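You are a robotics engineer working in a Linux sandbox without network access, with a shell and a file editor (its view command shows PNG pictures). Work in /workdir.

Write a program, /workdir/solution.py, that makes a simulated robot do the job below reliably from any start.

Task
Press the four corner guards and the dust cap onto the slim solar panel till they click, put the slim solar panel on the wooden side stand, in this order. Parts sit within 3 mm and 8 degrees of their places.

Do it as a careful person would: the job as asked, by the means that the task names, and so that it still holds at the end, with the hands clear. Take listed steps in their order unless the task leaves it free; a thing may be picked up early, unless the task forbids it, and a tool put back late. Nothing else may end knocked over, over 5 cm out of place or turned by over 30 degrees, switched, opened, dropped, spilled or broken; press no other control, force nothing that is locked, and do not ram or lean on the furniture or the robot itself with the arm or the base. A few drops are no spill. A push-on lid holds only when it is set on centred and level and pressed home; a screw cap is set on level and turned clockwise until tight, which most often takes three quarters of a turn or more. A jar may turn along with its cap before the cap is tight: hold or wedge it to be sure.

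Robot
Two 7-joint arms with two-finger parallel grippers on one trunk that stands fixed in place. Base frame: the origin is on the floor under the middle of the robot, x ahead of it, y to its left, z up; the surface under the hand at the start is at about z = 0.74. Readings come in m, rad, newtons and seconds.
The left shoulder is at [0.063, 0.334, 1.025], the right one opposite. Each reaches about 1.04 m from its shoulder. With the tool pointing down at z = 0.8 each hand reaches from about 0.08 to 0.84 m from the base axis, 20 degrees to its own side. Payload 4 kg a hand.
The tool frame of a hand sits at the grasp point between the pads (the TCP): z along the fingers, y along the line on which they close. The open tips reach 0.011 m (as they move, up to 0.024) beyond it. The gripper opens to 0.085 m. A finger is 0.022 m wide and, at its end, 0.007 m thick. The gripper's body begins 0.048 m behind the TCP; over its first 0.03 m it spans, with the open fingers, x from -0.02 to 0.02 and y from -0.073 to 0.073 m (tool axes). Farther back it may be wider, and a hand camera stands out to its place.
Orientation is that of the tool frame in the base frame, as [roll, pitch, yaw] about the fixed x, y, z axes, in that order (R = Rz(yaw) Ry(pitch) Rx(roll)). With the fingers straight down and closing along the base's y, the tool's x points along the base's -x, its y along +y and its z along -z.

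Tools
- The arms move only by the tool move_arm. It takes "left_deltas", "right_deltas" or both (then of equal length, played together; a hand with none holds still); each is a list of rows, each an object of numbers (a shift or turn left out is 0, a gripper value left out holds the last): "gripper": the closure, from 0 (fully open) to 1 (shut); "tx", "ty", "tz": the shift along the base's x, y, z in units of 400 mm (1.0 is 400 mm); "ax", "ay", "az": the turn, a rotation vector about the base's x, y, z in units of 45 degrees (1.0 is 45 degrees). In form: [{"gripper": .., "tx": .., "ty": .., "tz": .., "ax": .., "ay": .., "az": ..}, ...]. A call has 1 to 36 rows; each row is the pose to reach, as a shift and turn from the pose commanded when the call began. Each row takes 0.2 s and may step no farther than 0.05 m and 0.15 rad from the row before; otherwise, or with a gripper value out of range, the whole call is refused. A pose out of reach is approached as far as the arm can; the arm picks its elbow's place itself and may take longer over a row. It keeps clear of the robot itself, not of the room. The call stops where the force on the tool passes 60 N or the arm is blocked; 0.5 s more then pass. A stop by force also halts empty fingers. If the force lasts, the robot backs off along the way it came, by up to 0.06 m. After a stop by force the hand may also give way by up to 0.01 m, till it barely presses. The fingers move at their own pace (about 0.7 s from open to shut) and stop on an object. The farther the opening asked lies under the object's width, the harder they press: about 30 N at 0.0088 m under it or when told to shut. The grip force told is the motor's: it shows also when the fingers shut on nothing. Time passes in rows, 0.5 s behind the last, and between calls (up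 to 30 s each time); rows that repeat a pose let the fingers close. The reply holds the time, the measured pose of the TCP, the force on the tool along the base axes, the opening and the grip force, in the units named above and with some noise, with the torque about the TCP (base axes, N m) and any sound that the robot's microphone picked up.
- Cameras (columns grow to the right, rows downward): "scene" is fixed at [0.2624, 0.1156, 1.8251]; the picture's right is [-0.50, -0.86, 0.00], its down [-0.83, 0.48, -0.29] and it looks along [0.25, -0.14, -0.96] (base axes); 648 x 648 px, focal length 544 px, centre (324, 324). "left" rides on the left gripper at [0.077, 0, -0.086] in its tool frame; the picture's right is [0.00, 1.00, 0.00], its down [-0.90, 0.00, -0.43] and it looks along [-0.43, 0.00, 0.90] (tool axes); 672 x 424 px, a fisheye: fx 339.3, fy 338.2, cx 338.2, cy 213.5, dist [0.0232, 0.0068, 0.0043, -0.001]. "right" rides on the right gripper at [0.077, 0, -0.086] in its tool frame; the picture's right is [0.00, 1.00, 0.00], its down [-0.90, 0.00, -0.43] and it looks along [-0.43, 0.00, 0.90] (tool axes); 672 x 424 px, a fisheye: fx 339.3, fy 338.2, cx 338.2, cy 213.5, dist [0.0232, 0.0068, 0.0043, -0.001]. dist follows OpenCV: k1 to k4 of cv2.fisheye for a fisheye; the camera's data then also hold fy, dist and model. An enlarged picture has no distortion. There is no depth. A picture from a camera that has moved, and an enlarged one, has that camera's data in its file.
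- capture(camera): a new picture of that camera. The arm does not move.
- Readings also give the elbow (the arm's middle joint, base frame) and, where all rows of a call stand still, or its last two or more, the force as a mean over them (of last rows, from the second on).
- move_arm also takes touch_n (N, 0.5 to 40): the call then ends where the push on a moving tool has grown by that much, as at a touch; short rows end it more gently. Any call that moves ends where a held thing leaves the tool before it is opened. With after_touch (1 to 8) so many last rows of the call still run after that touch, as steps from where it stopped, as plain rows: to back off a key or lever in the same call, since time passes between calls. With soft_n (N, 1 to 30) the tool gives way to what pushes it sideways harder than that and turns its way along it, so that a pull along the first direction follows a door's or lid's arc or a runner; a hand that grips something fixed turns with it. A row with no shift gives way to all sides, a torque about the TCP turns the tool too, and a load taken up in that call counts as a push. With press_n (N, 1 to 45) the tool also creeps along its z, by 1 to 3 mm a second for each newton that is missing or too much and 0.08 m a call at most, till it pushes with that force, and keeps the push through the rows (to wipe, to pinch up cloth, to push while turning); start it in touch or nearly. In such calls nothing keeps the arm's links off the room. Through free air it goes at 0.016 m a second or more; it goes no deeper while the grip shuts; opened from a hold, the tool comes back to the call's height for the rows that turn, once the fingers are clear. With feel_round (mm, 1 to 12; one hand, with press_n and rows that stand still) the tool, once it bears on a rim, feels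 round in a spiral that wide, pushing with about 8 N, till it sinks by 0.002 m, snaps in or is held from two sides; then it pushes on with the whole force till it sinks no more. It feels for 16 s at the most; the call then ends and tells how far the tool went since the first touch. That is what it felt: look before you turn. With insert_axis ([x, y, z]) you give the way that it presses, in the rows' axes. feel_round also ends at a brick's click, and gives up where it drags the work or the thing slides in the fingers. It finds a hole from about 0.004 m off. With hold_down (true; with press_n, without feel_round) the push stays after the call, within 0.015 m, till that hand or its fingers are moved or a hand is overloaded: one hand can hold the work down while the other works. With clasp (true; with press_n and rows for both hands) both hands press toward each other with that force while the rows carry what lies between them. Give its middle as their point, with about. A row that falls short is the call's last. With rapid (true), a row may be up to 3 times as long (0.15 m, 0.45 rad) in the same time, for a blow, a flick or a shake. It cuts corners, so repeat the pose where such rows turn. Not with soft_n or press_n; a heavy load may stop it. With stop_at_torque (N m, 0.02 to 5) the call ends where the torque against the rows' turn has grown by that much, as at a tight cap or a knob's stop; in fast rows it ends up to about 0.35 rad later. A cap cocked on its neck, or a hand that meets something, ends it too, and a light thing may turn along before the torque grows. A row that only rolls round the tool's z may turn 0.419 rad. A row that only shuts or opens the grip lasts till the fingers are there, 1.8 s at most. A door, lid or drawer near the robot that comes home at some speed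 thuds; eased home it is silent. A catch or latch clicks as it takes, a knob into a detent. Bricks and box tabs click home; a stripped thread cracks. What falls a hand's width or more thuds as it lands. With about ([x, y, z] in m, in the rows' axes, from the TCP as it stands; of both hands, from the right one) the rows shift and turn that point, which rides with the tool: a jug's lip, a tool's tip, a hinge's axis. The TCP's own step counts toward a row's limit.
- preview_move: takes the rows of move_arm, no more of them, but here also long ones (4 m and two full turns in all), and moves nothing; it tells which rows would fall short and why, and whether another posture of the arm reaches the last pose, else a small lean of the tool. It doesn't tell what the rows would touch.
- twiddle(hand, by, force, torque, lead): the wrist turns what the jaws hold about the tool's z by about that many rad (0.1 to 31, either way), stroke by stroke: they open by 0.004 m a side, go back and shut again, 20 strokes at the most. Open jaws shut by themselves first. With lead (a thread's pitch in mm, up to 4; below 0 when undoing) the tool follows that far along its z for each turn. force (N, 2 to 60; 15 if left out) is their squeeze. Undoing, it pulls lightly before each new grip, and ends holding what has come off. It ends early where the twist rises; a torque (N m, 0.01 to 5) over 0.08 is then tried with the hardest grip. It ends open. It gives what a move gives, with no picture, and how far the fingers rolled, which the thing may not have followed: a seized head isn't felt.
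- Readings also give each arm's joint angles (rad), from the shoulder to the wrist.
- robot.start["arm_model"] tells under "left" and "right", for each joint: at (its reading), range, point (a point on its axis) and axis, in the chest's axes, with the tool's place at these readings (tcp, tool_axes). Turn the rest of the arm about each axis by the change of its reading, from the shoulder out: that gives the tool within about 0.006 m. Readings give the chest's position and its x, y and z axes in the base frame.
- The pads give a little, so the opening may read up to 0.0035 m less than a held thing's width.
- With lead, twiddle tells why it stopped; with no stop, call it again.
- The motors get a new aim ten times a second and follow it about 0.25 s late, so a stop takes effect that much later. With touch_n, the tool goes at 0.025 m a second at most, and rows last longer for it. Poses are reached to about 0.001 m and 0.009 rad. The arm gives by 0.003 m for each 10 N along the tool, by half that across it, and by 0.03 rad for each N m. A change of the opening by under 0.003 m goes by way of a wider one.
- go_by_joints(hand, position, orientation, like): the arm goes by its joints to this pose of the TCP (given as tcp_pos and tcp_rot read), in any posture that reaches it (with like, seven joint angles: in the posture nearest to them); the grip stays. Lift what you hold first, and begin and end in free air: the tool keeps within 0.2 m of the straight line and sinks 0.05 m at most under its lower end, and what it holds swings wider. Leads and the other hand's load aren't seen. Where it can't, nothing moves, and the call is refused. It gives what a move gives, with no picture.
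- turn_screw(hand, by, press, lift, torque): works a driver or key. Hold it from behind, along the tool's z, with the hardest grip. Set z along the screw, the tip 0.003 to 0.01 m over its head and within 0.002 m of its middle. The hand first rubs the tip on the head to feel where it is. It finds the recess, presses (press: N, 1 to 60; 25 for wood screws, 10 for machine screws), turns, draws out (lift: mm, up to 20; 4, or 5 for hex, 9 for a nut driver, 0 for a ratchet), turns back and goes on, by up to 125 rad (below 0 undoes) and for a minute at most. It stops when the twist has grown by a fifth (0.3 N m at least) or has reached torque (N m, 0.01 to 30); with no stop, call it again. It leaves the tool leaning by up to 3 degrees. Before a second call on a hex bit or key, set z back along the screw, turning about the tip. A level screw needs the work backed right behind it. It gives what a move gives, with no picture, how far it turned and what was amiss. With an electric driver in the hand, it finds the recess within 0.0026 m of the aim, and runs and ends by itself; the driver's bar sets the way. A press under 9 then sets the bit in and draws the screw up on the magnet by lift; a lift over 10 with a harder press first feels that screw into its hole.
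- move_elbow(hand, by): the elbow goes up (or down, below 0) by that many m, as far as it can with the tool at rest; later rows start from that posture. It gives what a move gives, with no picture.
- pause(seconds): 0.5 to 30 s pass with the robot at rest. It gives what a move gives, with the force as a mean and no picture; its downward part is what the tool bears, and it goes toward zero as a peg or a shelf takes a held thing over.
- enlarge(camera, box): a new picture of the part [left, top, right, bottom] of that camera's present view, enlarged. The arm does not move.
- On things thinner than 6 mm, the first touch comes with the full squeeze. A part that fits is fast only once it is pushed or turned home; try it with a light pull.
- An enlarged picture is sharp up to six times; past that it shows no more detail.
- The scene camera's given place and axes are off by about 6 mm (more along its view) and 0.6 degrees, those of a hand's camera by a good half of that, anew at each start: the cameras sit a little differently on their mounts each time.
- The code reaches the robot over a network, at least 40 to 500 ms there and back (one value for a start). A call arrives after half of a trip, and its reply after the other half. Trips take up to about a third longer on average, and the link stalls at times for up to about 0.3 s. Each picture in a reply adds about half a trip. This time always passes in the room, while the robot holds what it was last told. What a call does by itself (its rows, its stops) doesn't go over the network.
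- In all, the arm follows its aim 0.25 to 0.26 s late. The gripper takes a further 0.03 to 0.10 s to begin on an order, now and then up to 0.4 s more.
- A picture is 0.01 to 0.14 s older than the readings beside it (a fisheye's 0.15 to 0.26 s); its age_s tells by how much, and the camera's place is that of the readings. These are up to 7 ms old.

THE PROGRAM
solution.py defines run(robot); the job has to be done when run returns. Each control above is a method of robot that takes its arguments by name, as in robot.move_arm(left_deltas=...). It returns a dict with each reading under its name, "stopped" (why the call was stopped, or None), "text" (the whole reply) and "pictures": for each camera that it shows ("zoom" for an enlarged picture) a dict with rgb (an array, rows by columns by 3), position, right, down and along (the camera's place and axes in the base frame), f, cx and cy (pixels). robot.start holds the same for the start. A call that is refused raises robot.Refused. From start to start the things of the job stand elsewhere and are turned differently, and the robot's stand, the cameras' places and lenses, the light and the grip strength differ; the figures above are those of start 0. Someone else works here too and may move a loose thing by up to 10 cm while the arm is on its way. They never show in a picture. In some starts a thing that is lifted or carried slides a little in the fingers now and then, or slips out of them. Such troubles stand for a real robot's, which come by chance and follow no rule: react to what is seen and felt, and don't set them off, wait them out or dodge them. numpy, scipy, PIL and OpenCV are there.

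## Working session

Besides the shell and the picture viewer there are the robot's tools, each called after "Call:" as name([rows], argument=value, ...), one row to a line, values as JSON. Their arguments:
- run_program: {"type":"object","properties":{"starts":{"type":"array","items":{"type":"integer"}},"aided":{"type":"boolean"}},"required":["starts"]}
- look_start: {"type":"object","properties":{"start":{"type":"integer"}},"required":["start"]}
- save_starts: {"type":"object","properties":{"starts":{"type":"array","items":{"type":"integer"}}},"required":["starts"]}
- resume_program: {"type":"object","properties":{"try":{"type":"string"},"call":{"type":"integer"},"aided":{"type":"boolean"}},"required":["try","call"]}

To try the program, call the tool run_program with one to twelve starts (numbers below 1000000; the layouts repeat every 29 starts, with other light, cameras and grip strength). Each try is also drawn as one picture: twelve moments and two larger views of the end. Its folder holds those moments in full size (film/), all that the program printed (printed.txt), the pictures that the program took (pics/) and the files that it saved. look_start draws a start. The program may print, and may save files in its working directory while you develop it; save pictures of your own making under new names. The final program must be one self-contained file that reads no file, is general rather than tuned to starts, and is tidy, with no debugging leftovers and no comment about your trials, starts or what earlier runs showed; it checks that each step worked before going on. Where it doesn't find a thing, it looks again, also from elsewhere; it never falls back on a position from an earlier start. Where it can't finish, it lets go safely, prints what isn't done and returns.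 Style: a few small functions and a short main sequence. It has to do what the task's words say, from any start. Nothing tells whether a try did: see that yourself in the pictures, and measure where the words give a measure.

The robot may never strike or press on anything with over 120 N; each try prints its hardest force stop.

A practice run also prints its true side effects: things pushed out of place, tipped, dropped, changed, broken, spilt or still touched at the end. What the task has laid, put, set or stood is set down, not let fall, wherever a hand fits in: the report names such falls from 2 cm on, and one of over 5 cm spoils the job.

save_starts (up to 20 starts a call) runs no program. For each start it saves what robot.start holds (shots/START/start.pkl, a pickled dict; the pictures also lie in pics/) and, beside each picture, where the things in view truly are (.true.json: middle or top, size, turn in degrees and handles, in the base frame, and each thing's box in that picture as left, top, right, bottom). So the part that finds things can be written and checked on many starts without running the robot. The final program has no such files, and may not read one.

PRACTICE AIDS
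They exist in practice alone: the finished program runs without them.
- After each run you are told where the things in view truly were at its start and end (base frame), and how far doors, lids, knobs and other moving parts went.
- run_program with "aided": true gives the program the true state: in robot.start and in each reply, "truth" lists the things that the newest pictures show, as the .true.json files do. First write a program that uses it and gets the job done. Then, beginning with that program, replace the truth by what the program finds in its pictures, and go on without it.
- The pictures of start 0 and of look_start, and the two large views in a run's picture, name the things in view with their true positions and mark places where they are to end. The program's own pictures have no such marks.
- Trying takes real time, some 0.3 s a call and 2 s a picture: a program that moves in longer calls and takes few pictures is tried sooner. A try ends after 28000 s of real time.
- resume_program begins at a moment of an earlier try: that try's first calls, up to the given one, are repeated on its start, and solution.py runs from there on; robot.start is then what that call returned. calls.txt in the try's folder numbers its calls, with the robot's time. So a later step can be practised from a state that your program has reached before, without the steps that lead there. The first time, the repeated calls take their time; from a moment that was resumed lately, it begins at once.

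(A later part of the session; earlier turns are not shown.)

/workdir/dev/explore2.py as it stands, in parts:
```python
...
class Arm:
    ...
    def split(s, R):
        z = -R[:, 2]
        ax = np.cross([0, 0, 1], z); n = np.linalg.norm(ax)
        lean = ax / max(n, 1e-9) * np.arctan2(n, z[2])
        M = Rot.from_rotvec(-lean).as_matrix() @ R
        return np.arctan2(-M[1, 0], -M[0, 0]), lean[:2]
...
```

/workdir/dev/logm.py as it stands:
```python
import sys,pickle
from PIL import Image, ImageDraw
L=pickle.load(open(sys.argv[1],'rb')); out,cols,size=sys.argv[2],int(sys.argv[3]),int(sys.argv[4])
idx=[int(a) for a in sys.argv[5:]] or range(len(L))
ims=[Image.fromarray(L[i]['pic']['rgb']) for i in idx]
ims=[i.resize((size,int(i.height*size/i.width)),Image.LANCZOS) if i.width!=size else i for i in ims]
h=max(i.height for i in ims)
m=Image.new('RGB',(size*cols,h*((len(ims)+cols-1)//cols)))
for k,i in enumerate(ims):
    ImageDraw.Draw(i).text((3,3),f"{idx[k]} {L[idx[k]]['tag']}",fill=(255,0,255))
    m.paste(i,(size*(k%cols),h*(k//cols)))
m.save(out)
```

View /workdir/v/m.png

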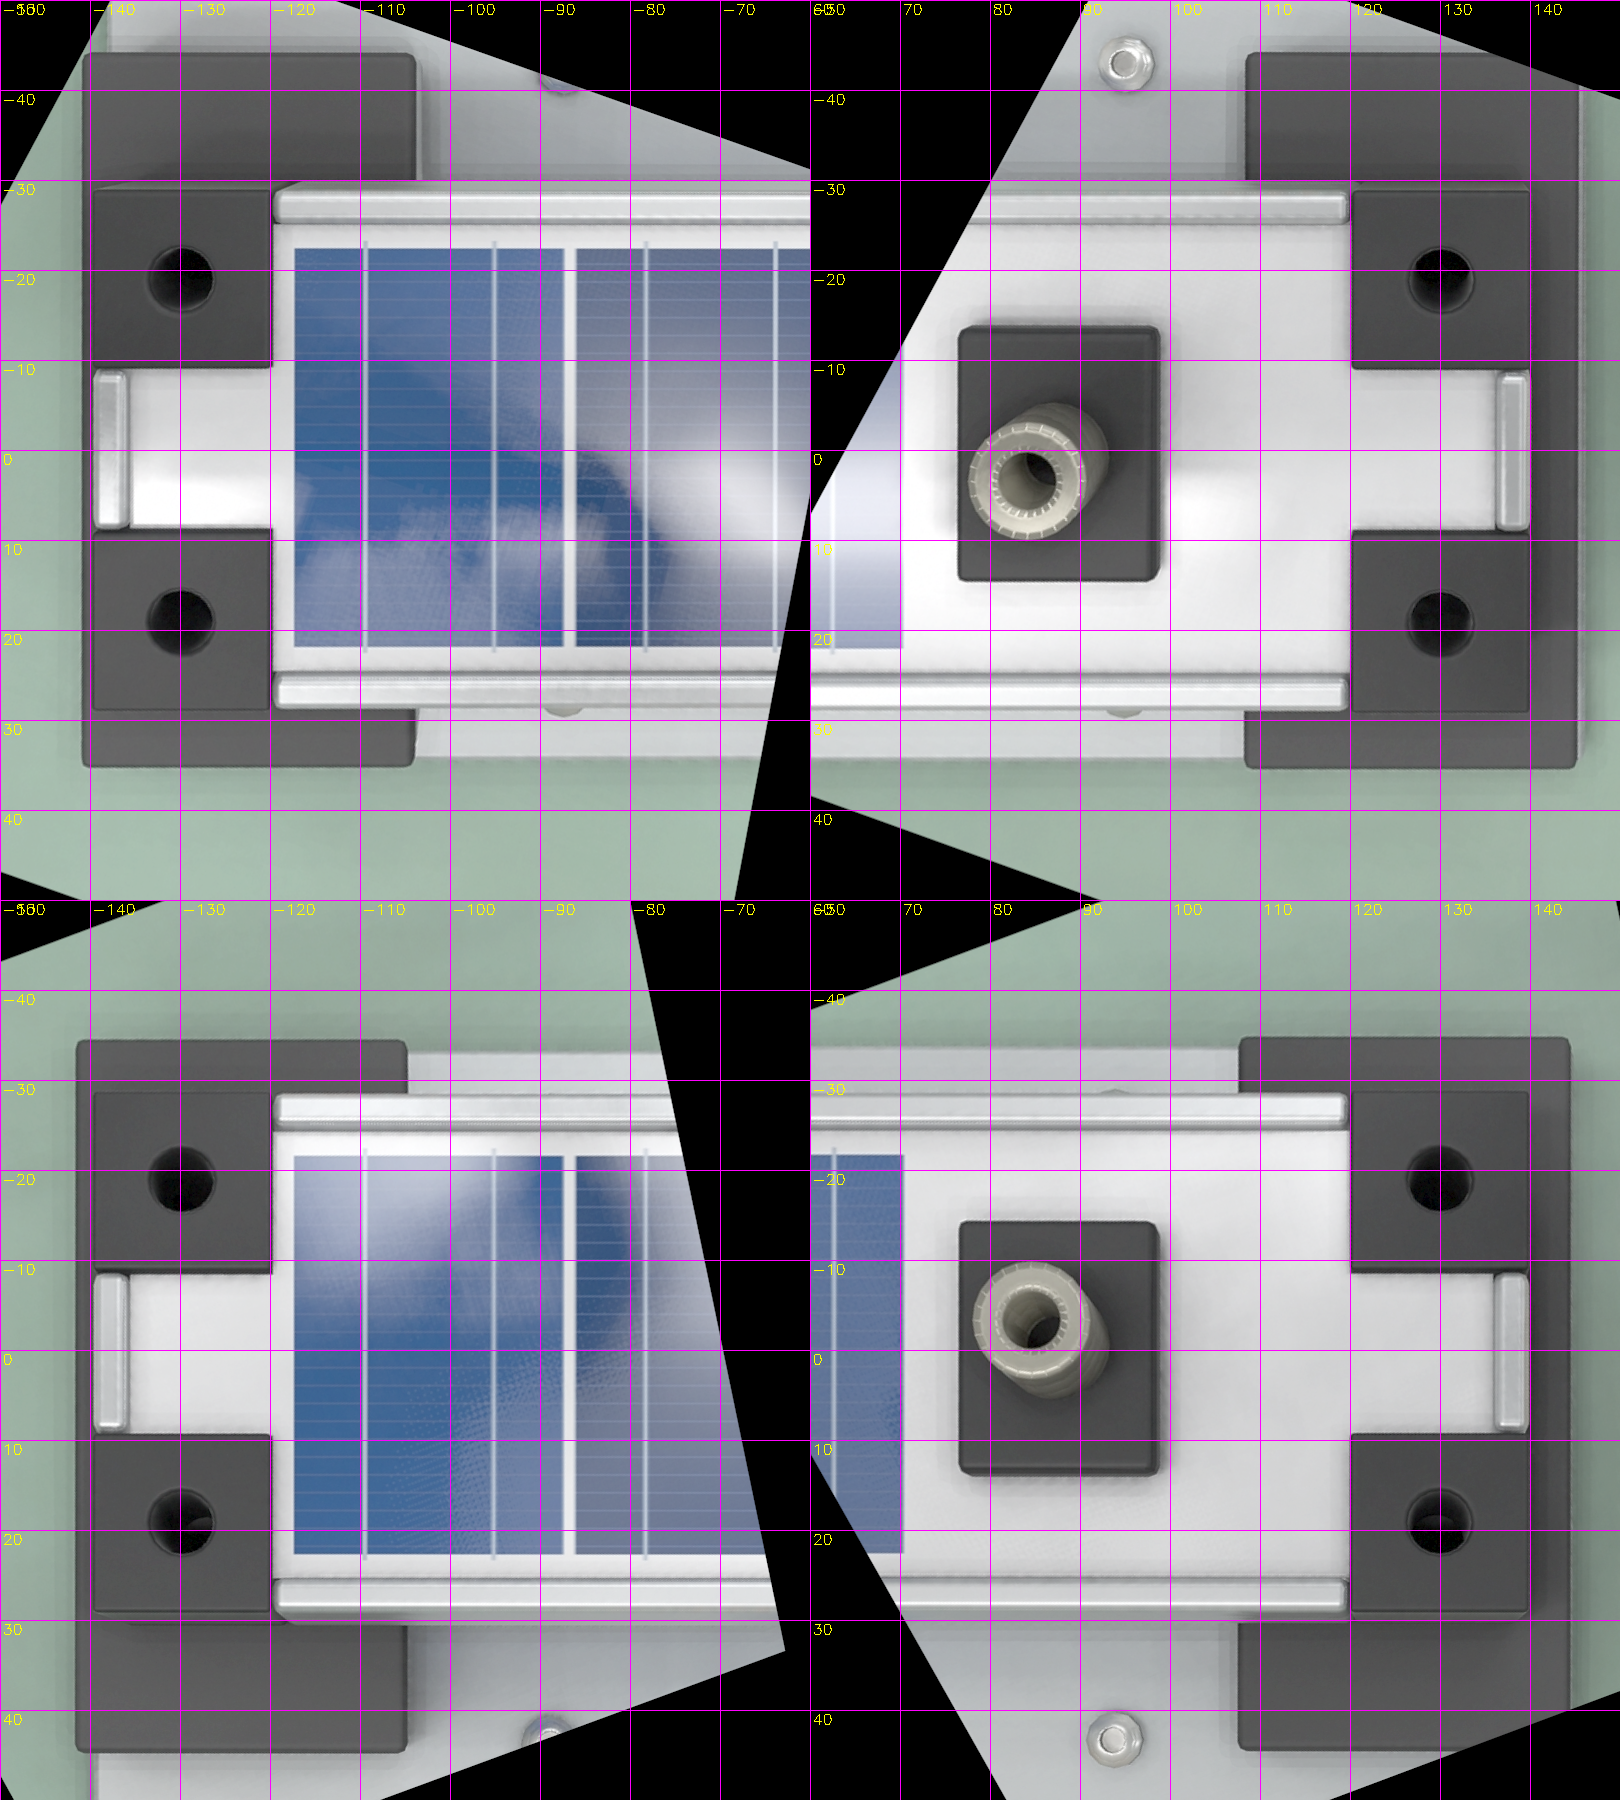

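```bash
cd /workdir; cat > dev/gfit0.py <<'E'
import pickle, numpy as np, cv2
from scipy.optimize import least_squares
from scipy.spatial.transform import Rotation as Rot
L=pickle.load(open('runs/005_start2/log.pkl','rb'))
C=np.r_[np.array([-3.148,0.239,4.42])/1000,np.radians([0.489,-0.085,0.307])]
def proj(p,X,c=C):
    A=np.array([p['right'],p['down'],p['along']])
    q=((X-p['position'])@A.T-c[:3])@Rot.from_rotvec(c[3:]).as_matrix()
    return q[...,:2]/q[...,2:]*p['f']+[p['cx']-.5,p['cy']-.5]
def prism(xy,z0,z1): return np.array([[x,y,z] for x,y in xy for z in (z0,z1)])/1000
def rect(x0,x1,y0,y1): return [(x0,y0),(x1,y0),(x1,y1),(x0,y1)]
def guard(d):
    o,i,c,t,h1,h2,k,h3,b=d
    knob=np.vstack([prism(rect(-k,k,-k+b,k-b),h2,h3-b),prism(rect(-k+b,k-b,-k,k),h2,h3-b),prism(rect(-k+b,k-b,-k+b,k-b),h2,h3)])
    return [prism([(o,o),(-i,o),(-i,-i+c),(-i+c,-i),(o,-i)],h1,h2),prism(rect(o-t,o,-i,o),0,h1),prism(rect(-i,o,o-t,o),0,h1),knob]
def cap(d):
    r1,h1,r2,h2,b=d; a=np.linspace(0,2*np.pi,32,endpoint=False); c=np.c_[np.cos(a),np.sin(a)]
    return [prism(c*r1,0,h1),np.vstack([prism(c*r2,0,h2-b),prism(c*(r2-b),0,h2)])]
def sd(p,pieces,R,t,pts):
    out=[]
    for v in pieces:
        u=proj(p,v@R.T+t); h=u[cv2.convexHull(u.astype(np.float32),returnPoints=False)[:,0]]
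        e=np.roll(h,-1,0)-h; n=np.c_[e[:,1],-e[:,0]]/np.maximum(np.linalg.norm(e,axis=1),1e-9)[:,None]
        out.append((pts@n.T-(h*n).sum(1)).max(1))
    return np.min(out,0)
def outline(p):
    im=p['rgb'].astype(float); m=(im[...,0]-im[...,1])/(im[...,0]+im[...,1]+20)>0.08
    c=max(cv2.findContours(m.astype(np.uint8),cv2.RETR_EXTERNAL,cv2.CHAIN_APPROX_NONE)[0],key=len)[:,0]
    return c[::4].astype(float)
O={i:outline(L[i]['pic']) for i in range(14,22)}
def res(x,ids=range(14,20)):
    R=Rot.from_rotvec([0,0,x[2]]).as_matrix(); t=np.array([x[0]/1000,x[1]/1000,0.74])
    return np.concatenate([sd(L[i]['pic'],guard(x[3:]),R,t,O[i])+0.5 for i in ids])
best=min((least_squares(res,[406,213,np.radians(152+90*k),13.5,16.5,12,3,12,15,8,29,0.7],loss='soft_l1',f_scale=2) for k in range(4)),key=lambda s:s.cost)
print(best.x.round(2),np.degrees(best.x[2]),np.abs(best.fun).mean())
for i in range(14,20):
    s=least_squares(lambda y:res(np.r_[y,best.x[3:]],[i]),best.x[:3],loss='soft_l1'); print(i,s.x[:2].round(2),np.degrees(s.x[2]).round(2),np.abs(s.fun).mean().round(2))
def res2(x): return np.concatenate([sd(L[i]['pic'],cap(x[2:]),np.eye(3),np.array([x[0]/1000,x[1]/1000,0.74]),O[i])+.5 for i in (20,21)])
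s=least_squares(res2,[347,73,9.5,8,9,16,1],loss='soft_l1'); print(s.x.round(2),np.abs(s.fun).mean())
E
python3 dev/gfit0.py
```

```text
[404.3  211.87   2.65  13.51  15.9   11.87   2.83  12.05  14.07   7.72
  28.59   0.72] 151.7116169057773 1.6559102772007832
14 [404.11 211.85] 151.92 0.79
15 [404.23 211.78] 151.82 0.8
16 [404.53 211.9 ] 151.79 0.66
17 [404.34 211.9 ] 151.92 0.63
18 [404.53 211.8 ] 151.58 0.69
19 [403.98 212.06] 151.84 0.72
[347.35  73.41   9.33   8.93   9.25  15.79   1.31] 1.5515600536748362
```

```bash
cd /workdir; python3 - <<'E'
import pickle,numpy as np
from scipy.spatial.transform import Rotation as Rot
for s in range(0,29,3):
    st=pickle.load(open(f'shots/{s}/start.pkl','rb'))
    for c in ['left','right']:
        p=st['pictures'][c]; R=Rot.from_euler('xyz',st[c+'_tcp_rot']).as_matrix()
        print(s,c,(R.T@(p['position']-st[c+'_tcp_pos'])).round(4),(R.T@p['along']).round(3),p['rgb'].shape,p['f'],p['cx'],p['cy'],p.get('model'),p.get('dist'), st[c+'_joint angles'][6])
E
cat > dev/core.py <<'E'
import cv2
import numpy as np
from scipy.optimize import least_squares
from scipy.spatial.transform import Rotation

MM = 0.001
inv = np.linalg.inv


def frame(p=(0, 0, 0), turn=(0, 0, 0)):
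    T = np.eye(4)
    T[:3, :3], T[:3, 3] = Rotation.from_rotvec(turn).as_matrix(), p
    return T


def flat(p, yaw):
    return frame(p, (0, 0, yaw))


def apply(T, points):
    return np.asarray(points) @ T[:3, :3].T + T[:3, 3]


def rotvec(T):
    return Rotation.from_matrix(T[:3, :3]).as_rotvec()


def wrap(angle):
    return (angle + np.pi) % (2 * np.pi) - np.pi


def nudged(T, step):
    return T @ frame(step[:3] * MM, np.radians(step[3:]))


def shifted(T, shift):
    return frame(shift) @ T


FLIP = frame(turn=(0, np.pi, 0))


def hand_pose(p, yaw, lean=(0, 0)):
    return frame(p, (*lean, 0)) @ flat((0, 0, 0), yaw) @ FLIP


def yaw_and_lean(T):
    up = -T[:3, 2]
    lean = np.array([-up[1], up[0]]) / np.sinc(np.arccos(min(up[2], 1)) / np.pi)
    x = (frame(turn=(*-lean, 0)) @ T)[:3, 0]
    return np.arctan2(-x[1], -x[0]), lean


def prism(outline, z0, z1):
    return np.array([(x, y, z) for x, y in outline for z in (z0, z1)]) * MM


def rect(x0, x1, y0, y1):
    return [(x0, y0), (x1, y0), (x1, y1), (x0, y1)]


def circle(radius, n=24):
    a = np.linspace(0, 2 * np.pi, n, endpoint=False)
    return radius * np.c_[np.cos(a), np.sin(a)]


GUARD = [prism([(13.5, 13.5), (-15.9, 13.5), (-15.9, -4), (-4, -15.9), (13.5, -15.9)], 12, 14.1),
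         prism(rect(10.7, 13.5, -15.9, 13.5), 0, 12), prism(rect(-15.9, 13.5, 10.7, 13.5), 0, 12),
         np.vstack([prism(rect(-7.7, 7.7, -7, 7), 14, 27.9), prism(rect(-7, 7, -7.7, 7.7), 14, 27.9),
                    prism(rect(-7, 7, -7, 7), 14, 28.6)])]
CAP = [prism(circle(9.3), 0, 9), np.vstack([prism(circle(9.2), 0, 14.6), prism(circle(8), 0, 15.8)])]


def panel_edges():
    """Rows of point, direction from dark to bright, and height of the step there."""
    rows = []
    def line(a, b, normal, z, step=0.0, n=8):
        rows.extend((*p, z, *normal, 0, step) for p in np.linspace(a, b, n))
    for s in (-1, 1):
        line((-113, 22.1 * s), (66, 22.1 * s), (0, s), -1, n=30)
        line((79, 14 * s), (97, 14 * s), (0, s), -1, 3)
        for e in (-1, 1):
            line((120 * e, 11 * s), (120 * e, 23 * s), (-e, 0), -1, 1)
            line((122 * e, 9 * s), (134 * e, 9 * s), (0, -s), -1, 1)
            rows.extend((130 * e + 3.65 * x, 19 * s + 3.65 * y, 0, x, y, 0, 0) for x, y in circle(1, 12))
    line((-117.3, -19), (-117.3, 19), (-1, 0), -1, n=12)
    line((70.3, -19), (70.3, 19), (1, 0), -1, n=12)
    line((76.9, -11), (76.9, 11), (-1, 0), -1, 3)
    line((99, -11), (99, 11), (1, 0), -1, 3)
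    rows = np.array(rows)
    return rows[:, :3] * MM, rows[:, 3:6], rows[:, 6] * MM


EDGES = panel_edges()


class View:
    def __init__(self, picture, correction=np.eye(4)):
        self.rgb, self.f = picture['rgb'], picture['f']
        self.centre = np.array([picture['cx'], picture['cy']]) - 0.5
        self.given = np.eye(4)
        u, _, v = np.linalg.svd(np.array([picture[k] for k in ('right', 'down', 'along')]).T)
        self.given[:3, :3], self.given[:3, 3] = u @ v, picture['position']
        self.pose = self.given @ correction

    def project(self, points, pose=None):
        pose = self.pose if pose is None else pose
        q = (points - pose[:3, 3]) @ pose[:3, :3]
        return q[..., :2] / np.maximum(q[..., 2:], 1e-3) * self.f + self.centre

    def pixel_size(self, point):
        return (point - self.pose[:3, 3]) @ self.pose[:3, 2] / self.f

    def sample(self, image, pixels):
        u = pixels.astype(np.float32)
        return cv2.remap(image, u[..., 0], u[..., 1], cv2.INTER_LINEAR, borderValue=np.nan)


def redness(rgb):
    r, g, b = np.moveaxis(rgb.astype(np.float32), -1, 0)
    return (r - g) / (r + g + 20)


def match_edges(view, T, reach):
    points, normals, steps = EDGES
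    X, N = apply(T, points), normals @ T[:3, :3].T
    hidden_foot = ((view.pose[:3, 3] - X) * N).sum(1) < 0
    points = points + np.outer(steps * hidden_foot, (0, 0, 1))
    X = apply(T, points)
    at = view.project(X)
    along = view.project(X + MM * np.cross(N, T[:3, 2])) - at
    across = along[:, ::-1] * (1, -1) / np.linalg.norm(along, axis=1)[:, None]
    across *= np.sign(((view.project(X + MM * N) - at) * across).sum(1))[:, None]
    pixel = view.pixel_size(X)
    offsets = np.linspace(-1, 1, 41) * np.maximum(reach / pixel, 3)[:, None]
    path = at[:, None] + offsets[..., None] * across[:, None]
    blur = max(0.7, reach / np.median(pixel) / 12)
    grey = cv2.GaussianBlur(np.sqrt(view.rgb[..., 0].astype(np.float32)), (0, 0), blur)
    rise = view.sample(grey, path + 1.5 * blur * across[:, None]) - view.sample(grey, path - 1.5 * blur * across[:, None])
    usable = np.isfinite(rise).all(1) & (view.sample(redness(view.rgb), path).max(1) < 0.12)
    rise = np.nan_to_num(rise)
    k = (rise * (1 - 0.4 * np.linspace(-1, 1, 41) ** 2)).argmax(1)
    peak = rise[np.arange(len(k)), k]
    near = np.abs(offsets - offsets[np.arange(len(k)), k][:, None]) < 2.5 * blur
    weight = np.maximum(rise - 0.6 * peak[:, None], 0) * near + 1e-9
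    found = at + across * ((weight * offsets).sum(1) / weight.sum(1))[:, None]
    ok = usable & (peak > 1.2) & (k > 0) & (k < 40)
    return points[ok], found[ok], across[ok] * pixel[ok, None] / MM


def fit_panel(views, T, reaches=(6, 4, 2, 1, 1), calibrate=False):
    correction = inv(views[0].given) @ views[0].pose
    for reach in reaches:
        matches = [match_edges(v, T, reach * MM) for v in views]
        def misfit(x):
            Tx, Cx = nudged(T, x[:6]), nudged(correction, x[6:]) if calibrate else correction
            errors = [((v.project(apply(Tx, p), v.given @ Cx) - u) * n).sum(1) for v, (p, u, n) in zip(views, matches)]
            return np.concatenate(errors + [0.02 * x])
        fit = least_squares(misfit, np.zeros(12 if calibrate else 6), loss='cauchy', f_scale=reach / 4, max_nfev=15)
        T = nudged(T, fit.x[:6])
        if calibrate:
            correction = nudged(correction, fit.x[6:])
            for v in views:
                v.pose = v.given @ correction
    errors = np.abs(fit.fun[:-len(fit.x)])
    return T, (errors < 0.4).sum() / len(views) / len(EDGES[0]), np.median(errors)


def outline_error(view, shape, T, pixels):
    distances = []
    for piece in shape:
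        u = view.project(apply(T, piece))
        hull = u[cv2.convexHull(u.astype(np.float32), returnPoints=False)[:, 0]]
        side = np.roll(hull, -1, 0) - hull
        normal = side[:, ::-1] * (1, -1) / (np.linalg.norm(side, axis=1)[:, None] + 1e-9)
        distances.append((pixels @ normal.T - (hull * normal).sum(1)).max(1))
    return (np.min(distances, 0) + 0.5) * view.pixel_size(T[:3, 3]) / MM


def outline(view, near):
    mask = (cv2.GaussianBlur(redness(view.rgb), (0, 0), 1) > 0.12).astype(np.uint8)
    contours = [c for c in cv2.findContours(mask, cv2.RETR_EXTERNAL, cv2.CHAIN_APPROX_NONE)[0] if len(c) > 100]
    u = view.project(near)
    c = max(contours, key=lambda c: cv2.pointPolygonTest(c, tuple(u), True))[:, 0]
    dark = cv2.dilate((view.rgb.max(2) < 60).astype(np.uint8), np.ones((9, 9), np.uint8))
    c = c[(dark[c[:, 1], c[:, 0]] == 0) & (c.min(1) > 2) & (c.max(1) < 669)]
    return c[::max(1, len(c) // 200)].astype(float)


def fit_outline(view, shape, T, pixels, freedom):
    """freedom: how far (mm, degrees) the pose is expected to differ along each of its axes."""
    free = np.flatnonzero(freedom)
    spread = lambda x: np.bincount(free, x, 6)
    misfit = lambda x: np.r_[outline_error(view, shape, nudged(T, spread(x)), pixels), 0.5 * x / np.array(freedom)[free]]
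    fit = least_squares(misfit, np.zeros(len(free)), loss='soft_l1', f_scale=0.3, max_nfev=40, diff_step=None)
    return nudged(T, spread(fit.x)), np.abs(fit.fun[:-len(free)]).mean()


def tip_reach(width):
    return np.sqrt(0.05715 ** 2 - (width / 2 - 0.0052) ** 2) - 0.033


class Arm:
    def __init__(self, robot, side):
        self.robot, self.side = robot, side
        model = robot.start['arm_model'][side]
        self.shoulder = np.array(model['point'][1]) + robot.start['chest position']
        self.roll_sign = -np.sign(np.dot(model['axis'][6], model['tool_axes'][2]))
        self.read(robot.start)
        self.aim = self.pose
        self.lens = robot.start['pictures'][side]
        self.mount = inv(self.pose) @ View(self.lens).pose
        self.correction = np.eye(4)

    def read(self, reply):
        self.reply = reply
        self.pose = frame(reply[self.side + '_tcp_pos'], Rotation.from_euler('xyz', reply[self.side + '_tcp_rot']).as_rotvec())
        self.force = np.array(reply[self.side + '_ft_force'])
        self.width = reply[self.side + '_gripper_width']
        self.roll = self.roll_sign * reply[self.side + '_joint angles'][6]

    def outward(self, p):
        return np.arctan2(p[1] - self.shoulder[1], p[0] - self.shoulder[0]) + np.pi

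    def move(self, goal, width=None, step=0.04, hold=0, **options):
        (yaw0, lean0), (yaw1, lean1) = yaw_and_lean(self.aim), yaw_and_lean(goal)
        p0, p1 = self.aim[:3, 3], goal[:3, 3]
        now = self.outward(p0) + self.roll
        yaw0 = now + wrap(yaw0 - now)
        yaw1 = self.outward(p1) + wrap(yaw1 - self.outward(p1))
        if abs(wrap(yaw1 - yaw0)) < 0.2:
            yaw1 = yaw0 + wrap(yaw1 - yaw0)
        n = int(max(np.linalg.norm(p1 - p0) / step, np.hypot(yaw1 - yaw0, np.linalg.norm(lean1 - lean0)) / 0.14)) + 1
        path = [hand_pose(p0 + t * (p1 - p0), yaw0 + t * (yaw1 - yaw0), lean0 + t * (lean1 - lean0))
                for t in np.minimum(np.arange(1, n + 1 + hold) / n, 1)]
        for i in range(0, len(path), 36):
            rows = [dict(zip(('tx', 'ty', 'tz', 'ax', 'ay', 'az'), map(float, np.r_[(T - self.aim)[:3, 3] / 0.4, rotvec(T @ inv(self.aim)) / (np.pi / 4)])))
                    for T in path[i:i + 36]]
            if width is not None:
                for row in rows:
                    row['gripper'] = float(np.clip(1 - width / 0.085, 0, 1))
            self.read(self.robot.move_arm(**{self.side + '_deltas': rows}, **options))
            self.aim = self.pose if self.reply['stopped'] or 'press_n' in options else path[i:i + 36][-1]
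        r = self.reply
        extra = [l for l in r['text'].split('\n') if not any(l.startswith(k) for k in ('left', 'right', 'chest', 'time'))]
        print(self.side, 't', r['time_s'], 'at', self.pose[:3, 3].round(4), 'err', ((self.pose - goal)[:3, 3] * 1000).round(1), np.degrees(rotvec(self.pose @ inv(goal))).round(2), 'F', self.force, 'w', self.width, r[self.side + '_grasp_force'], r['stopped'], extra)

    def look(self, points):
        q = apply(inv(self.pose @ self.mount), points)
        L = self.lens
        K = np.array([[L['f'], 0, L['cx']], [0, L['fy'], L['cy']], [0, 0, 1]])
        u = cv2.fisheye.distortPoints((q[:, :2] / q[:, 2:])[None], K, np.array(L['dist']))[0]
        size = L['rgb'].shape[1::-1]
        box = np.r_[np.clip(u.min(0), 0, size), np.clip(u.max(0), 0, size)]
        pic = self.robot.enlarge(camera=self.side, box=[int(b) for b in box])['pictures']['zoom']
        LOG.append(dict(tag='', pic=pic, side=self.side, pose=self.pose, corr=self.correction, mount=self.mount, w=self.width))
        return View(pic, self.correction)

    def viewpoint(self, point, yaw, lean, distance, slant=-0.25):
        T = hand_pose((0, 0, 0), yaw, lean)
        seen = apply(T, self.mount[:3, 3] + distance * np.array([np.sin(slant), 0, np.cos(slant)]))
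        return shifted(T, point - seen)

LOG = []
def ball(p, r):
    return p + r * np.vstack([np.eye(3), -np.eye(3)])
def truth(r, name):
    return [x for x in r['truth'] if x['name'] == name]
def show(T):
    return f"{(T[:3,3]*1000).round(2)} {np.degrees(Rotation.from_matrix(T[:3,:3]).as_euler('xyz')).round(2)}"
E
cat > dev/t1.py <<'E'
import sys; sys.path.insert(0,'dev')
from core import *
import pickle,time
L=pickle.load(open('runs/005_start2/log.pkl','rb'))
for ids in ([4,5,6,7,8,9],[4,6,8],[5,7,9],[6,7,8],list(range(4,14))):
    V=[View(L[i]['pic']) for i in ids]
    t=time.time()
    T,q,e=fit_panel(V,flat((0.558,0.098,0.780),-np.pi/2),(8,6,4,2,1,1),True)
    print(ids,show(T),round(q,2),round(e,3),show(inv(V[0].given)@V[0].pose),round(time.time()-t,1))
for v in V:
    T1,q,e=fit_panel([v],T); print(show(T1),round(q,2),round(e,3))
E
python3 dev/t1.py
```

```text
0 left [ 0.0771  0.0006 -0.0857] [-0.432 -0.     0.902] (424, 672, 3) 339.3 338.2 213.5 fisheye [ 0.0232  0.0068  0.0043 -0.001 ] -2.749
0 right [ 0.0767  0.0002 -0.0862] [-0.432 -0.     0.902] (424, 672, 3) 339.3 338.2 213.5 fisheye [ 0.0232  0.0068  0.0043 -0.001 ] 2.513
3 left [ 0.0766 -0.0002 -0.0853] [-0.429  0.     0.903] (424, 672, 3) 339.3 338.2 213.5 fisheye [ 0.0232  0.0068  0.0043 -0.001 ] 2.674
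3 right [ 0.0769 -0.0001 -0.0863] [-0.429 -0.     0.903] (424, 672, 3) 339.3 338.2 213.5 fisheye [ 0.0232  0.0068  0.0043 -0.001 ] 2.534
6 left [ 0.0769 -0.0004 -0.0856] [-0.43   0.     0.903] (424, 672, 3) 339.3 338.2 213.5 fisheye [ 0.0232  0.0068  0.0043 -0.001 ] -2.705
6 right [ 0.0768  0.0003 -0.0865] [-0.43  -0.001  0.903] (424, 672, 3) 339.3 338.2 213.5 fisheye [ 0.0232  0.0068  0.0043 -0.001 ] 2.519
9 left [ 0.0769  0.0003 -0.0856] [-0.428  0.     0.904] (424, 672, 3) 339.3 338.2 213.5 fisheye [ 0.0232  0.0068  0.0043 -0.001 ] 2.721
9 right [ 0.0765 -0.0001 -0.0864] [-0.43   0.001  0.903] (424, 672, 3) 339.3 338.2 213.5 fisheye [ 0.0232  0.0068  0.0043 -0.001 ] 2.41
12 left [ 0.0765  0.0003 -0.0852] [-0.431 -0.002  0.903] (424, 672, 3) 339.3 338.2 213.5 fisheye [ 0.0232  0.0068  0.0043 -0.001 ] 2.353
12 right [ 0.0766 -0.0003 -0.0863] [-0.43  -0.001  0.903] (424, 672, 3) 339.3 338.2 213.5 fisheye [ 0.0232  0.0068  0.0043 -0.001 ] 2.496
15 left [ 0.077  -0.0001 -0.0854] [-0.431 -0.001  0.902] (424, 672, 3) 339.3 338.2 213.5 fisheye [ 0.0232  0.0068  0.0043 -0.001 ] -2.773
15 right [ 0.0768  0.0001 -0.0863] [-0.431 -0.001  0.902] (424, 672, 3) 339.3 338.2 213.5 fisheye [ 0.0232  0.0068  0.0043 -0.001 ] 2.417
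18 left [ 0.0768  0.0003 -0.0853] [-0.431  0.001  0.902] (424, 672, 3) 339.3 338.2 213.5 fisheye [ 0.0232  0.0068  0.0043 -0.001 ] 2.674
18 right [ 0.0766  0.0001 -0.0864] [-0.43  -0.     0.903] (424, 672, 3) 339.3 338.2 213.5 fisheye [ 0.0232  0.0068  0.0043 -0.001 ] 2.574
21 left [ 0.0768 -0.0007 -0.0855] [-0.431 -0.001  0.903] (424, 672, 3) 339.3 338.2 213.5 fisheye [ 0.0232  0.0068  0.0043 -0.001 ] -2.44
21 right [ 0.0768  0.0001 -0.0867] [-0.429 -0.002  0.903] (424, 672, 3) 339.3 338.2 213.5 fisheye [ 0.0232  0.0068  0.0043 -0.001 ] 2.431
24 left [ 0.0765  0.     -0.0854] [-0.43   0.002  0.903] (424, 672, 3) 339.3 338.2 213.5 fisheye [ 0.0232  0.0068  0.0043 -0.001 ] 2.883
24 right [ 0.0768 -0.0004 -0.0864] [-0.43   0.002  0.903] (424, 672, 3) 339.3 338.2 213.5 fisheye [ 0.0232  0.0068  0.0043 -0.001 ] 2.499
27 left [ 0.0764  0.0003 -0.086 ] [-0.429 -0.002  0.903] (424, 672, 3) 339.3 338.2 213.5 fisheye [ 0.0232  0.0068  0.0043 -0.001 ] 2.67
27 right [ 0.0769  0.     -0.0862] [-0.43  -0.     0.903] (424, 672, 3) 339.3 338.2 213.5 fisheye [ 0.0232  0.0068  0.0043 -0.001 ] 2.527
[4, 5, 6, 7, 8, 9] [558.12  97.99 780.41] [ 4.000e-02  4.000e-02 -8.943e+01] 0.87 0.153 [-3.68 -0.75  4.55] [ 0.19  0.06 -0.2 ] 0.4
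[4, 6, 8] [558.19  98.32 779.13] [  0.19  -0.11 -90.18] 0.92 0.145 [-2.89 -0.62  5.76] [ 0.34 -0.27  0.48] 0.2
[5, 7, 9] [558.03  97.91 779.49] [ -0.12   0.1  -89.08] 0.91 0.126 [-4.2  -0.33  5.56] [ 0.41  0.28 -0.48] 0.2
[6, 7, 8] [558.13  98.12 779.19] [ 0.000e+00  1.000e-02 -9.077e+01] 0.92 0.143 [-2.52 -0.01  5.79] [ 0.52 -0.47  1.06] 0.2
[4, 5, 6, 7, 8, 9, 10, 11, 12, 13] [558.08  98.05 779.9 ] [ 3.000e-02 -1.000e-02 -8.999e+01] 0.68 0.166 [-2.76 -0.39  5.05] [ 0.32 -0.25  0.29] 0.5
[558.2   98.01 780.35] [  0.21   0.29 -90.01] 0.82 0.163
[558.04  97.99 779.78] [-3.400e-01 -3.000e-02 -8.995e+01] 0.93 0.137
[558.07  98.26 779.77] [ 6.000e-02 -1.000e-01 -8.999e+01] 0.96 0.136
[558.15  98.14 780.58] [-2.800e-01 -8.000e-02 -8.995e+01] 0.9 0.086
[558.1   98.44 780.01] [  0.27  -0.26 -90.05] 0.92 0.091
[558.09  98.27 780.08] [  0.14  -0.28 -90.  ] 0.96 0.118
[557.2   97.92 781.26] [  1.    -0.7  -90.33] 0.36 0.095
[558.73  98.03 780.7 ] [ -1.5   -0.74 -89.6 ] 0.36 0.082
[558.26  97.99 779.55] [  1.63   0.41 -89.93] 0.36 0.108
[558.14  98.07 781.11] [  0.38   0.69 -90.15] 0.36 0.147
```

```bash
cd /workdir; cat dev/core.py > solution.py; cat >> solution.py <<'E'
import pickle
np.set_printoptions(suppress=True)
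PANEL_BOX = prism(rect(-160, 160, -50, 50), 0, 0)
def run(robot):
    try: go(robot)
    finally: pickle.dump(LOG, open('log.pkl', 'wb'))
def go(robot):
    L = Arm(robot, 'left'); R = Arm(robot, 'right'); D = np.radians
    R.move(hand_pose((0.48, -0.36, 1.05), D(10)))
    t = truth(robot.start, 'slim solar panel')[0]
    P = flat(np.array(t['centre']) + (0, 0, 0.003), D(t['yaw']))
    views = []
    for yaw, lean, dist, slant in [(-90, (0, 0), 0.25, -0.7), (180, (0, -0.25), 0.2, -0.1), (90, (0.2, 0), 0.25, -0.7)]:
        L.move(L.viewpoint(P[:3, 3], D(yaw), lean, dist, slant), hold=2)
        views.append(L.look(apply(P, PANEL_BOX)))
    P, q, e = fit_panel(views, P, (8, 6, 4, 2, 1, 1), True)
    L.correction = inv(views[0].given) @ views[0].pose
    print('panel', show(P), q, e, show(L.correction))
    # fingertip and width
    L.move(hand_pose((0.45, 0.30, 0.85), D(150)))
    for w in (0.07, 0.06, 0.045, 0.03, 0.015):
        L.move(L.aim, width=w, hold=1)
    for w in (0.015, 0.058):
        L.move(hand_pose((0.45, 0.30, 0.775), D(150)), width=w, hold=1)
        L.move(hand_pose((0.45, 0.30, 0.745), D(150)), step=0.001, touch_n=3)
        L.read(robot.pause(seconds=0.5)); print(L.pose[:3, 3], L.force)
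    L.move(hand_pose((0.45, 0.30, 0.83), D(150)), width=0.04)
    for g, (su, sv), yaw in [((0.406, 0.213), (-1, -1), 152), ((0.428, 0.112), (-1, 1), -40)]:
        G = flat((*g, 0.74), D(yaw))
        cyaw = {(1, 1): 0, (-1, 1): 90, (-1, -1): 180, (1, -1): 270}[su, sv]
        seat = flat((0.13 * su, 0.019 * sv, -0.012), D(cyaw))
        k = 0 if yaw > 0 else -90
        L.move(hand_pose((*g, 0.83), D(yaw + k)), width=0.04, hold=2)
        v = L.look(ball(G[:3, 3] + (0, 0, 0.014), 0.045))
        G, e = fit_outline(v, GUARD, G, outline(v, G[:3, 3] + (0, 0, 0.014)), (50, 50, 0.01, 0, 0, 90))
        print('guard', show(G), e)
        grasp = hand_pose((0, 0, 0.0155 + tip_reach(0.016)), D(k))
        L.move(G @ grasp, step=0.02)
        for i in range(3):
            L.move(shifted(L.aim, (G @ grasp - L.pose)[:3, 3]))
        L.move(L.aim, width=0, hold=1)
        L.move(shifted(L.aim, (0, 0, 0.05)), hold=1)
        H = L.pose @ inv(grasp)
        v = L.look(ball(apply(H, (0, 0, 0.014)), 0.035))
        H, e = fit_outline(v, GUARD, H, outline(v, apply(H, (0, 0, 0.014))), (5, 5, 5, 5, 5, 5))
        print('in hand', show(inv(L.pose @ inv(grasp)) @ H), e)
        grasp1 = inv(H) @ L.pose
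        L.move(shifted(P @ seat @ grasp1, (0, 0, 0.035)), hold=1)
        L.move(shifted(P @ seat @ grasp1, (0, 0, 0.02)), hold=1)
        H = L.pose @ inv(grasp1)
        v = L.look(ball(apply(H, (0, 0, 0.014)), 0.035))
        H, e = fit_outline(v, GUARD, H, outline(v, apply(H, (0, 0, 0.014))), (5, 5, 5, 5, 5, 5))
        print('in hand', show(inv(L.pose @ inv(grasp)) @ H), e)
        grasp1 = inv(H) @ L.pose
        v = L.look(ball(apply(P @ seat, (0, 0, 0.012)), 0.09))
        P1, q, e = fit_panel([v], P, (2, 1, 1))
        print('panel', show(P1), q, e, show(P1 @ seat), show(P @ seat))
        goal = P @ seat @ grasp1
        print('goal', show(goal))
        for dz in (0.014, 0.014, 0.014):
            L.move(shifted(L.aim, (shifted(goal, (0, 0, dz)) - L.pose)[:3, 3]))
            print('   off', ((L.pose - goal)[:3, 3] * 1000).round(1))
        for i in range(16):
            L.move(shifted(L.aim, (0, 0, -0.0015)), hold=0)
            print('   off', ((L.pose - goal)[:3, 3] * 1000).round(1))
            if abs(L.force[2]) > 30 or 'click' in L.reply['text']: break
        L.look(ball(apply(P @ seat, (0, 0, 0.012)), 0.04))
        L.move(L.aim, width=0.03, hold=1)
        L.move(shifted(L.aim, (0, 0, 0.04)), hold=1)
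        v = L.look(ball(apply(P @ seat, (0, 0, 0.012)), 0.04))
        H, e = fit_outline(v, GUARD, P @ seat, outline(v, apply(P @ seat, (0, 0, 0.014))), (5, 5, 5, 5, 5, 5))
        print('seated', show(inv(P @ seat) @ H), e)
E
```

```text
(no output)
```

Call:
run_program(starts=[2], aided=true)

```text
start 2: the program crashed; ended at 60 s after 43 calls; force stops 0; side effects: none; picture: runs/006_start2/film.png
truly, at the start (base frame, m): corner guard middle [0.668, 0.135, 0.754], turned -163.0 degrees; corner guard middle [0.375, -0.002, 0.754], turned 137.0 degrees; corner guard middle [0.428, 0.112, 0.754], turned -40.0 degrees; corner guard middle [0.406, 0.213, 0.754], turned 152.0 degrees; dust cap middle [0.347, 0.073, 0.748], turned -33.0 degrees; slim solar panel middle [0.558, 0.098, 0.777], turned -90.0 degrees; wooden side stand top [0.518, -0.247, 0.764], turned -90.0 degrees
truly, at the end (base frame, m): corner guard middle [0.668, 0.135, 0.754], turned -163.0 degrees; corner guard middle [0.375, -0.002, 0.754], turned 137.0 degrees; corner guard middle [0.428, 0.112, 0.754], turned -40.0 degrees; corner guard middle [0.472, 0.326, 0.751], turned 145.0 degrees; dust cap middle [0.347, 0.073, 0.748], turned -33.0 degrees; slim solar panel middle [0.558, 0.098, 0.777], turned -90.0 degrees; wooden side stand top [0.518, -0.247, 0.764], turned -90.0 degrees; spring plunger middle [0.468, -0.497, 0.773], turned -90.0 degrees; spring plunger middle [0.518, -0.497, 0.773], turned -90.0 degrees; spring plunger middle [0.418, -0.497, 0.773], turned -90.0 degrees; spring plunger middle [0.568, -0.497, 0.773], turned -90.0 degrees; plunger holder middle [0.518, -0.497, 0.748], turned -90.0 degrees; spring plunger middle [0.618, -0.497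, 0.773], turned -90.0 degrees; leaflet middle [0.837, -0.016, 0.873], turned -80.0 degrees; union nut middle [0.403, -0.646, 0.747], turned 90.0 degrees; black plug middle [0.654, 0.644, 0.746], turned -90.0 degrees
-0.43] [ 1.9  -0.56  1.01] 0.20248901655974622
left t 49.9 at [0.5396 0.2276 0.8435] err [ 0.4 -0.5  0.4] [-0.33 -0.33  0.55] F [ 0.4  0.4 -0.7] w 0.0163 40.1 None []
left t 50.9 at [0.5388 0.2279 0.828 ] err [-0.4 -0.2 -0.1] [-0.33 -0.33  0.09] F [-0.2  1.2 -0.6] w 0.0163 39.9 None []
in hand [-0.62  2.06  5.18] [  3.48 -10.38   2.3 ] 0.16055870707091374
panel [557.29  97.57 784.85] [  0.24  -1.67 -90.24] 0.27631578947368424 0.07167388764405701 [538.88 227.24 768.99] [-0.24  1.67 89.76] [539.71 228.   768.13] [-0.14 -0.05 89.78]
goal [539.68 234.7  801.93] [-175.9   -10.16  -93.21]
left t 52.1 at [0.5401 0.2327 0.8206] err [-0.  -2.2  4.5] [-0.56 -0.44  0.09] F [-1.  -2.4  7.8] w 0.0163 39.3 None []
   off [ 0.4 -2.  18.7]
left t 52.9 at [0.5403 0.2336 0.8202] err [ 0.6 -3.3  8.8] [-0.79 -0.43 -0.08] F [-2.5 -4.8 15.5] w 0.0163 39.6 None []
   off [ 0.6 -1.1 18.3]
left t 53.7 at [0.5409 0.2337 0.8201] err [ 1.8 -4.3 13. ] [-0.79 -0.43 -0.08] F [-4.5 -4.7 23.7] w 0.0163 39.9 None []
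   off [ 1.2 -1.  18.2]
left t 54.5 at [0.5414 0.234  0.82  ] err [ 2.3 -4.  14.4] [-0.85 -0.37 -0.08] F [-4.2 -2.5 27.1] w 0.0163 40.1 None []
   off [ 1.7 -0.7 18.1]
left t 55.3 at [0.5416 0.2343 0.82  ] err [ 2.5 -3.7 15.9] [-0.85 -0.54 -0.02] F [-4.8 -2.1 28.2] w 0.0163 39.4 None []
   off [ 1.9 -0.4 18.1]
left t 56.1 at [0.542  0.2345 0.82  ] err [ 2.9 -3.5 17.4] [-0.85 -0.43 -0.08] F [-4.5 -1.4 30.2] w 0.0163 39.5 None []
   off [ 2.3 -0.2 18.1]
left t 58.5 at [0.5425 0.2353 0.8203] err [ 3.4 -2.7 17.7] [-0.85 -0.43 -0.08] F [-0.7  0.2  0.2] w 0.0302 0.0 None []
left t 59.7 at [0.5394 0.2378 0.8428] err [ 0.3 -0.2  0.2] [-0.21 -0.16 -0.08] F [-0.6 -0.2  0.6] w 0.0302 0.1 None []
Traceback (most recent call last):
  File "solution.py", line 275, in run
    try: go(robot)
         ~~^^^^^^^
  File "solution.py", line 341, in go
    H, e = fit_outline(v, GUARD, P @ seat, outline(v, apply(P @ seat, (0, 0, 0.014))), (5, 5, 5, 5, 5, 5))
                                           ~~~~~~~^^^^^^^^^^^^^^^^^^^^^^^^^^^^^^^^^^^
  File "solution.py", line 184, in outline
    c = max(contours, key=lambda c: cv2.pointPolygonTest(c, tuple(u), True))[:, 0]
        ~~~^^^^^^^^^^^^^^^^^^^^^^^^^^^^^^^^^^^^^^^^^^^^^^^^^^^^^^^^^^^^^^^^^
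ValueError: max() iterable argument is empty
```

```bash
cd /workdir; d=$(ls -d runs/* | tail -1); echo $d; cut -c1-230 $d/printed.txt | sed 's/  */ /g'
```

```text
runs/006_start2
right t 2.1 at [ 0.4792 -0.3588 1.0496] err [-0.8 1.2 -0.4] [0.2 0.04 0.23] F [ 0. 1.3 -0.2] w 0.0854 0.0 None []
left t 9.9 at [0.5584 0.1819 0.885 ] err [ 0. -0.3 -0.9] [-0.11 0.09 0.01] F [-0.5 -0.2 -0.7] w 0.0852 0.0 None []
left t 13.5 at [0.4751 0.0982 0.8753] err [ 0.4 0.6 -0.8] [-0.09 0.11 0.09] F [ 0.3 0.1 -0.2] w 0.0852 0.1 None []
left t 17.0 at [ 0.5577 -0.0059 0.867 ] err [ 0.1 -0.4 -0.1] [-0.17 0.31 0.05] F [-0.6 0.4 -0.7] w 0.0852 0.0 None []
panel [558.19 97.92 780.06] [ 0.14 0.05 -90.22] 0.9385964912280702 0.1698626925496527 [-2.42 0.02 4.64] [ 0.39 -0.3 0.52]
left t 19.9 at [0.4508 0.2985 0.8483] err [ 0.8 -1.5 -1.7] [-0.28 -0.3 0.03] F [-0.1 0.3 1.1] w 0.0852 0.0 None []
left t 21.1 at [0.451 0.2985 0.8485] err [ 1. -1.5 -1.5] [-0.12 0.2 -0.08] F [0.1 0.5 0.1] w 0.0703 0.0 None []
left t 22.3 at [0.451 0.2986 0.8484] err [ 1. -1.4 -1.6] [-0.12 0.2 -0.08] F [0.3 0. 0.6] w 0.0603 0.0 None []
left t 23.5 at [0.451 0.2986 0.8484] err [ 1. -1.4 -1.6] [-0.12 0.2 -0.08] F [ 0.1 0.4 -0.3] w 0.0452 0.0 None []
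left t 24.7 at [0.451 0.2986 0.8484] err [ 1. -1.4 -1.6] [-0.12 0.2 -0.08] F [-0.2 -0.8 0.4] w 0.0306 0.0 None []
left t 25.9 at [0.451 0.2986 0.8484] err [ 1. -1.4 -1.6] [-0.12 0.2 -0.08] F [-0.2 0.1 -0.3] w 0.0152 0.2 None []
left t 27.1 at [0.4505 0.2987 0.7741] err [ 0.5 -1.3 -0.9] [-0.06 0.3 -0.08] F [ 0.1 -0.5 -0.5] w 0.0152 0.1 None []
left t 30.5 at [0.4502 0.2998 0.7643] err [ 0.2 -0.2 19.3] [-0.06 0.3 -0.08] F [0.1 0.2 1. ] w 0.0152 0.1 stopped in row 14 (left hand): the force on the tool changed by as much as was asked; the commanded pose now lies on the r
[0.4503 0.2998 0.7643] [0.4 0.2 0.4]
left t 32.6 at [0.4503 0.2998 0.7757] err [ 0.3 -0.2 0.7] [-0.17 -0.1 -0.08] F [-0.5 -0.9 0.1] w 0.0585 0.0 None []
left t 37.0 at [0.4498 0.3001 0.7593] err [-0.2 0.1 14.3] [-0.11 -0. -0.08] F [-0.1 -0.3 1. ] w 0.0585 0.3 stopped in row 19 (left hand): the force on the tool changed by as much as was asked; the commanded pose now lies on th
[0.4498 0.3001 0.7593] [-0.3 -0.3 0.3]
left t 39.1 at [0.4502 0.3007 0.8297] err [ 0.2 0.7 -0.3] [-0.12 -0.13 -0.08] F [-0.4 -0.1 -1.2] w 0.0402 0.1 None []
left t 40.8 at [0.4057 0.2139 0.8297] err [-0.3 0.9 -0.3] [ 0.13 -0.2 0.04] F [0.3 0.5 0.5] w 0.0402 0.1 None []
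guard [404.12 211.94 740. ] [ 0. 0. 151.59] 0.08718200299510225
left t 42.2 at [0.403 0.2134 0.7806] err [-1.1 1.5 1. ] [ 0.18 -0.1 0.34] F [ 0.6 0.4 -0.6] w 0.0402 0.1 None []
left t 43.0 at [0.4049 0.211 0.7796] err [-0.3 0.5 1. ] [ 0.18 -0.1 0.45] F [-0.3 -0.5 0.6] w 0.0402 0.0 None []
left t 43.8 at [0.4049 0.2111 0.7797] err [ 0.4 -0.3 1.2] [ 0.13 -0.2 0.45] F [-0.6 -0.1 -0.3] w 0.0402 0.0 None []
left t 44.6 at [0.4037 0.2125 0.7786] err [0. 0.2 0.2] [ 0.18 -0.1 0.45] F [0. 0.1 0. ] w 0.0402 0.0 None []
left t 46.0 at [0.4039 0.2124 0.7794] err [0.2 0.1 1. ] [ 0.18 -0.1 0.45] F [0.4 0.1 1. ] w 0.0163 39.9 None []
left t 47.2 at [0.4038 0.2118 0.8303] err [ 0.1 -0.5 1.9] [ 0.13 -0.2 0.45] F [-0.5 -0.1 -0.5] w 0.0163 40.2 None []
in hand [ 0.28 0.95 -0.43] [ 1.9 -0.56 1.01] 0.20248901655974622
left t 49.9 at [0.5396 0.2276 0.8435] err [ 0.4 -0.5 0.4] [-0.33 -0.33 0.55] F [ 0.4 0.4 -0.7] w 0.0163 40.1 None []
left t 50.9 at [0.5388 0.2279 0.828 ] err [-0.4 -0.2 -0.1] [-0.33 -0.33 0.09] F [-0.2 1.2 -0.6] w 0.0163 39.9 None []
in hand [-0.62 2.06 5.18] [ 3.48 -10.38 2.3 ] 0.16055870707091374
panel [557.29 97.57 784.85] [ 0.24 -1.67 -90.24] 0.27631578947368424 0.07167388764405701 [538.88 227.24 768.99] [-0.24 1.67 89.76] [539.71 228. 768.13] [-0.14 -0.05 89.78]
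goal [539.68 234.7 801.93] [-175.9 -10.16 -93.21]
left t 52.1 at [0.5401 0.2327 0.8206] err [-0. -2.2 4.5] [-0.56 -0.44 0.09] F [-1. -2.4 7.8] w 0.0163 39.3 None []
 off [ 0.4 -2. 18.7]
left t 52.9 at [0.5403 0.2336 0.8202] err [ 0.6 -3.3 8.8] [-0.79 -0.43 -0.08] F [-2.5 -4.8 15.5] w 0.0163 39.6 None []
 off [ 0.6 -1.1 18.3]
left t 53.7 at [0.5409 0.2337 0.8201] err [ 1.8 -4.3 13. ] [-0.79 -0.43 -0.08] F [-4.5 -4.7 23.7] w 0.0163 39.9 None []
 off [ 1.2 -1. 18.2]
left t 54.5 at [0.5414 0.234 0.82 ] err [ 2.3 -4. 14.4] [-0.85 -0.37 -0.08] F [-4.2 -2.5 27.1] w 0.0163 40.1 None []
 off [ 1.7 -0.7 18.1]
left t 55.3 at [0.5416 0.2343 0.82 ] err [ 2.5 -3.7 15.9] [-0.85 -0.54 -0.02] F [-4.8 -2.1 28.2] w 0.0163 39.4 None []
 off [ 1.9 -0.4 18.1]
left t 56.1 at [0.542 0.2345 0.82 ] err [ 2.9 -3.5 17.4] [-0.85 -0.43 -0.08] F [-4.5 -1.4 30.2] w 0.0163 39.5 None []
 off [ 2.3 -0.2 18.1]
left t 58.5 at [0.5425 0.2353 0.8203] err [ 3.4 -2.7 17.7] [-0.85 -0.43 -0.08] F [-0.7 0.2 0.2] w 0.0302 0.0 None []
left t 59.7 at [0.5394 0.2378 0.8428] err [ 0.3 -0.2 0.2] [-0.21 -0.16 -0.08] F [-0.6 -0.2 0.6] w 0.0302 0.1 None []
Traceback (most recent call last):
 File "solution.py", line 275, in run
 try: go(robot)
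 ~~^^^^^^^
 File "solution.py", line 341, in go
 H, e = fit_outline(v, GUARD, P @ seat, outline(v, apply(P @ seat, (0, 0, 0.014))), (5, 5, 5, 5, 5, 5))
 ~~~~~~~^^^^^^^^^^^^^^^^^^^^^^^^^^^^^^^^^^^
 File "solution.py", line 184, in outline
 c = max(contours, key=lambda c: cv2.pointPolygonTest(c, tuple(u), True))[:, 0]
 ~~~^^^^^^^^^^^^^^^^^^^^^^^^^^^^^^^^^^^^^^^^^^^^^^^^^^^^^^^^^^^^^^^^^
ValueError: max() iterable argument is empty
```

```bash
cd /workdir; python3 dev/logm.py runs/006_start2/log.pkl v/m2.png 3 500 3 4 5 6 7 8; grep -A0 'stopped in' runs/006_start2/printed.txt | head -1 | cut -c150-
```

```text
on the tool changed by as much as was asked; the commanded pose now lies on the row's line, as far along as the tool got ["stopped in row 14 (left hand): the force on the tool changed by as much as was asked; the commanded pose now lies on the row's line, as far along as the tool got"]
```

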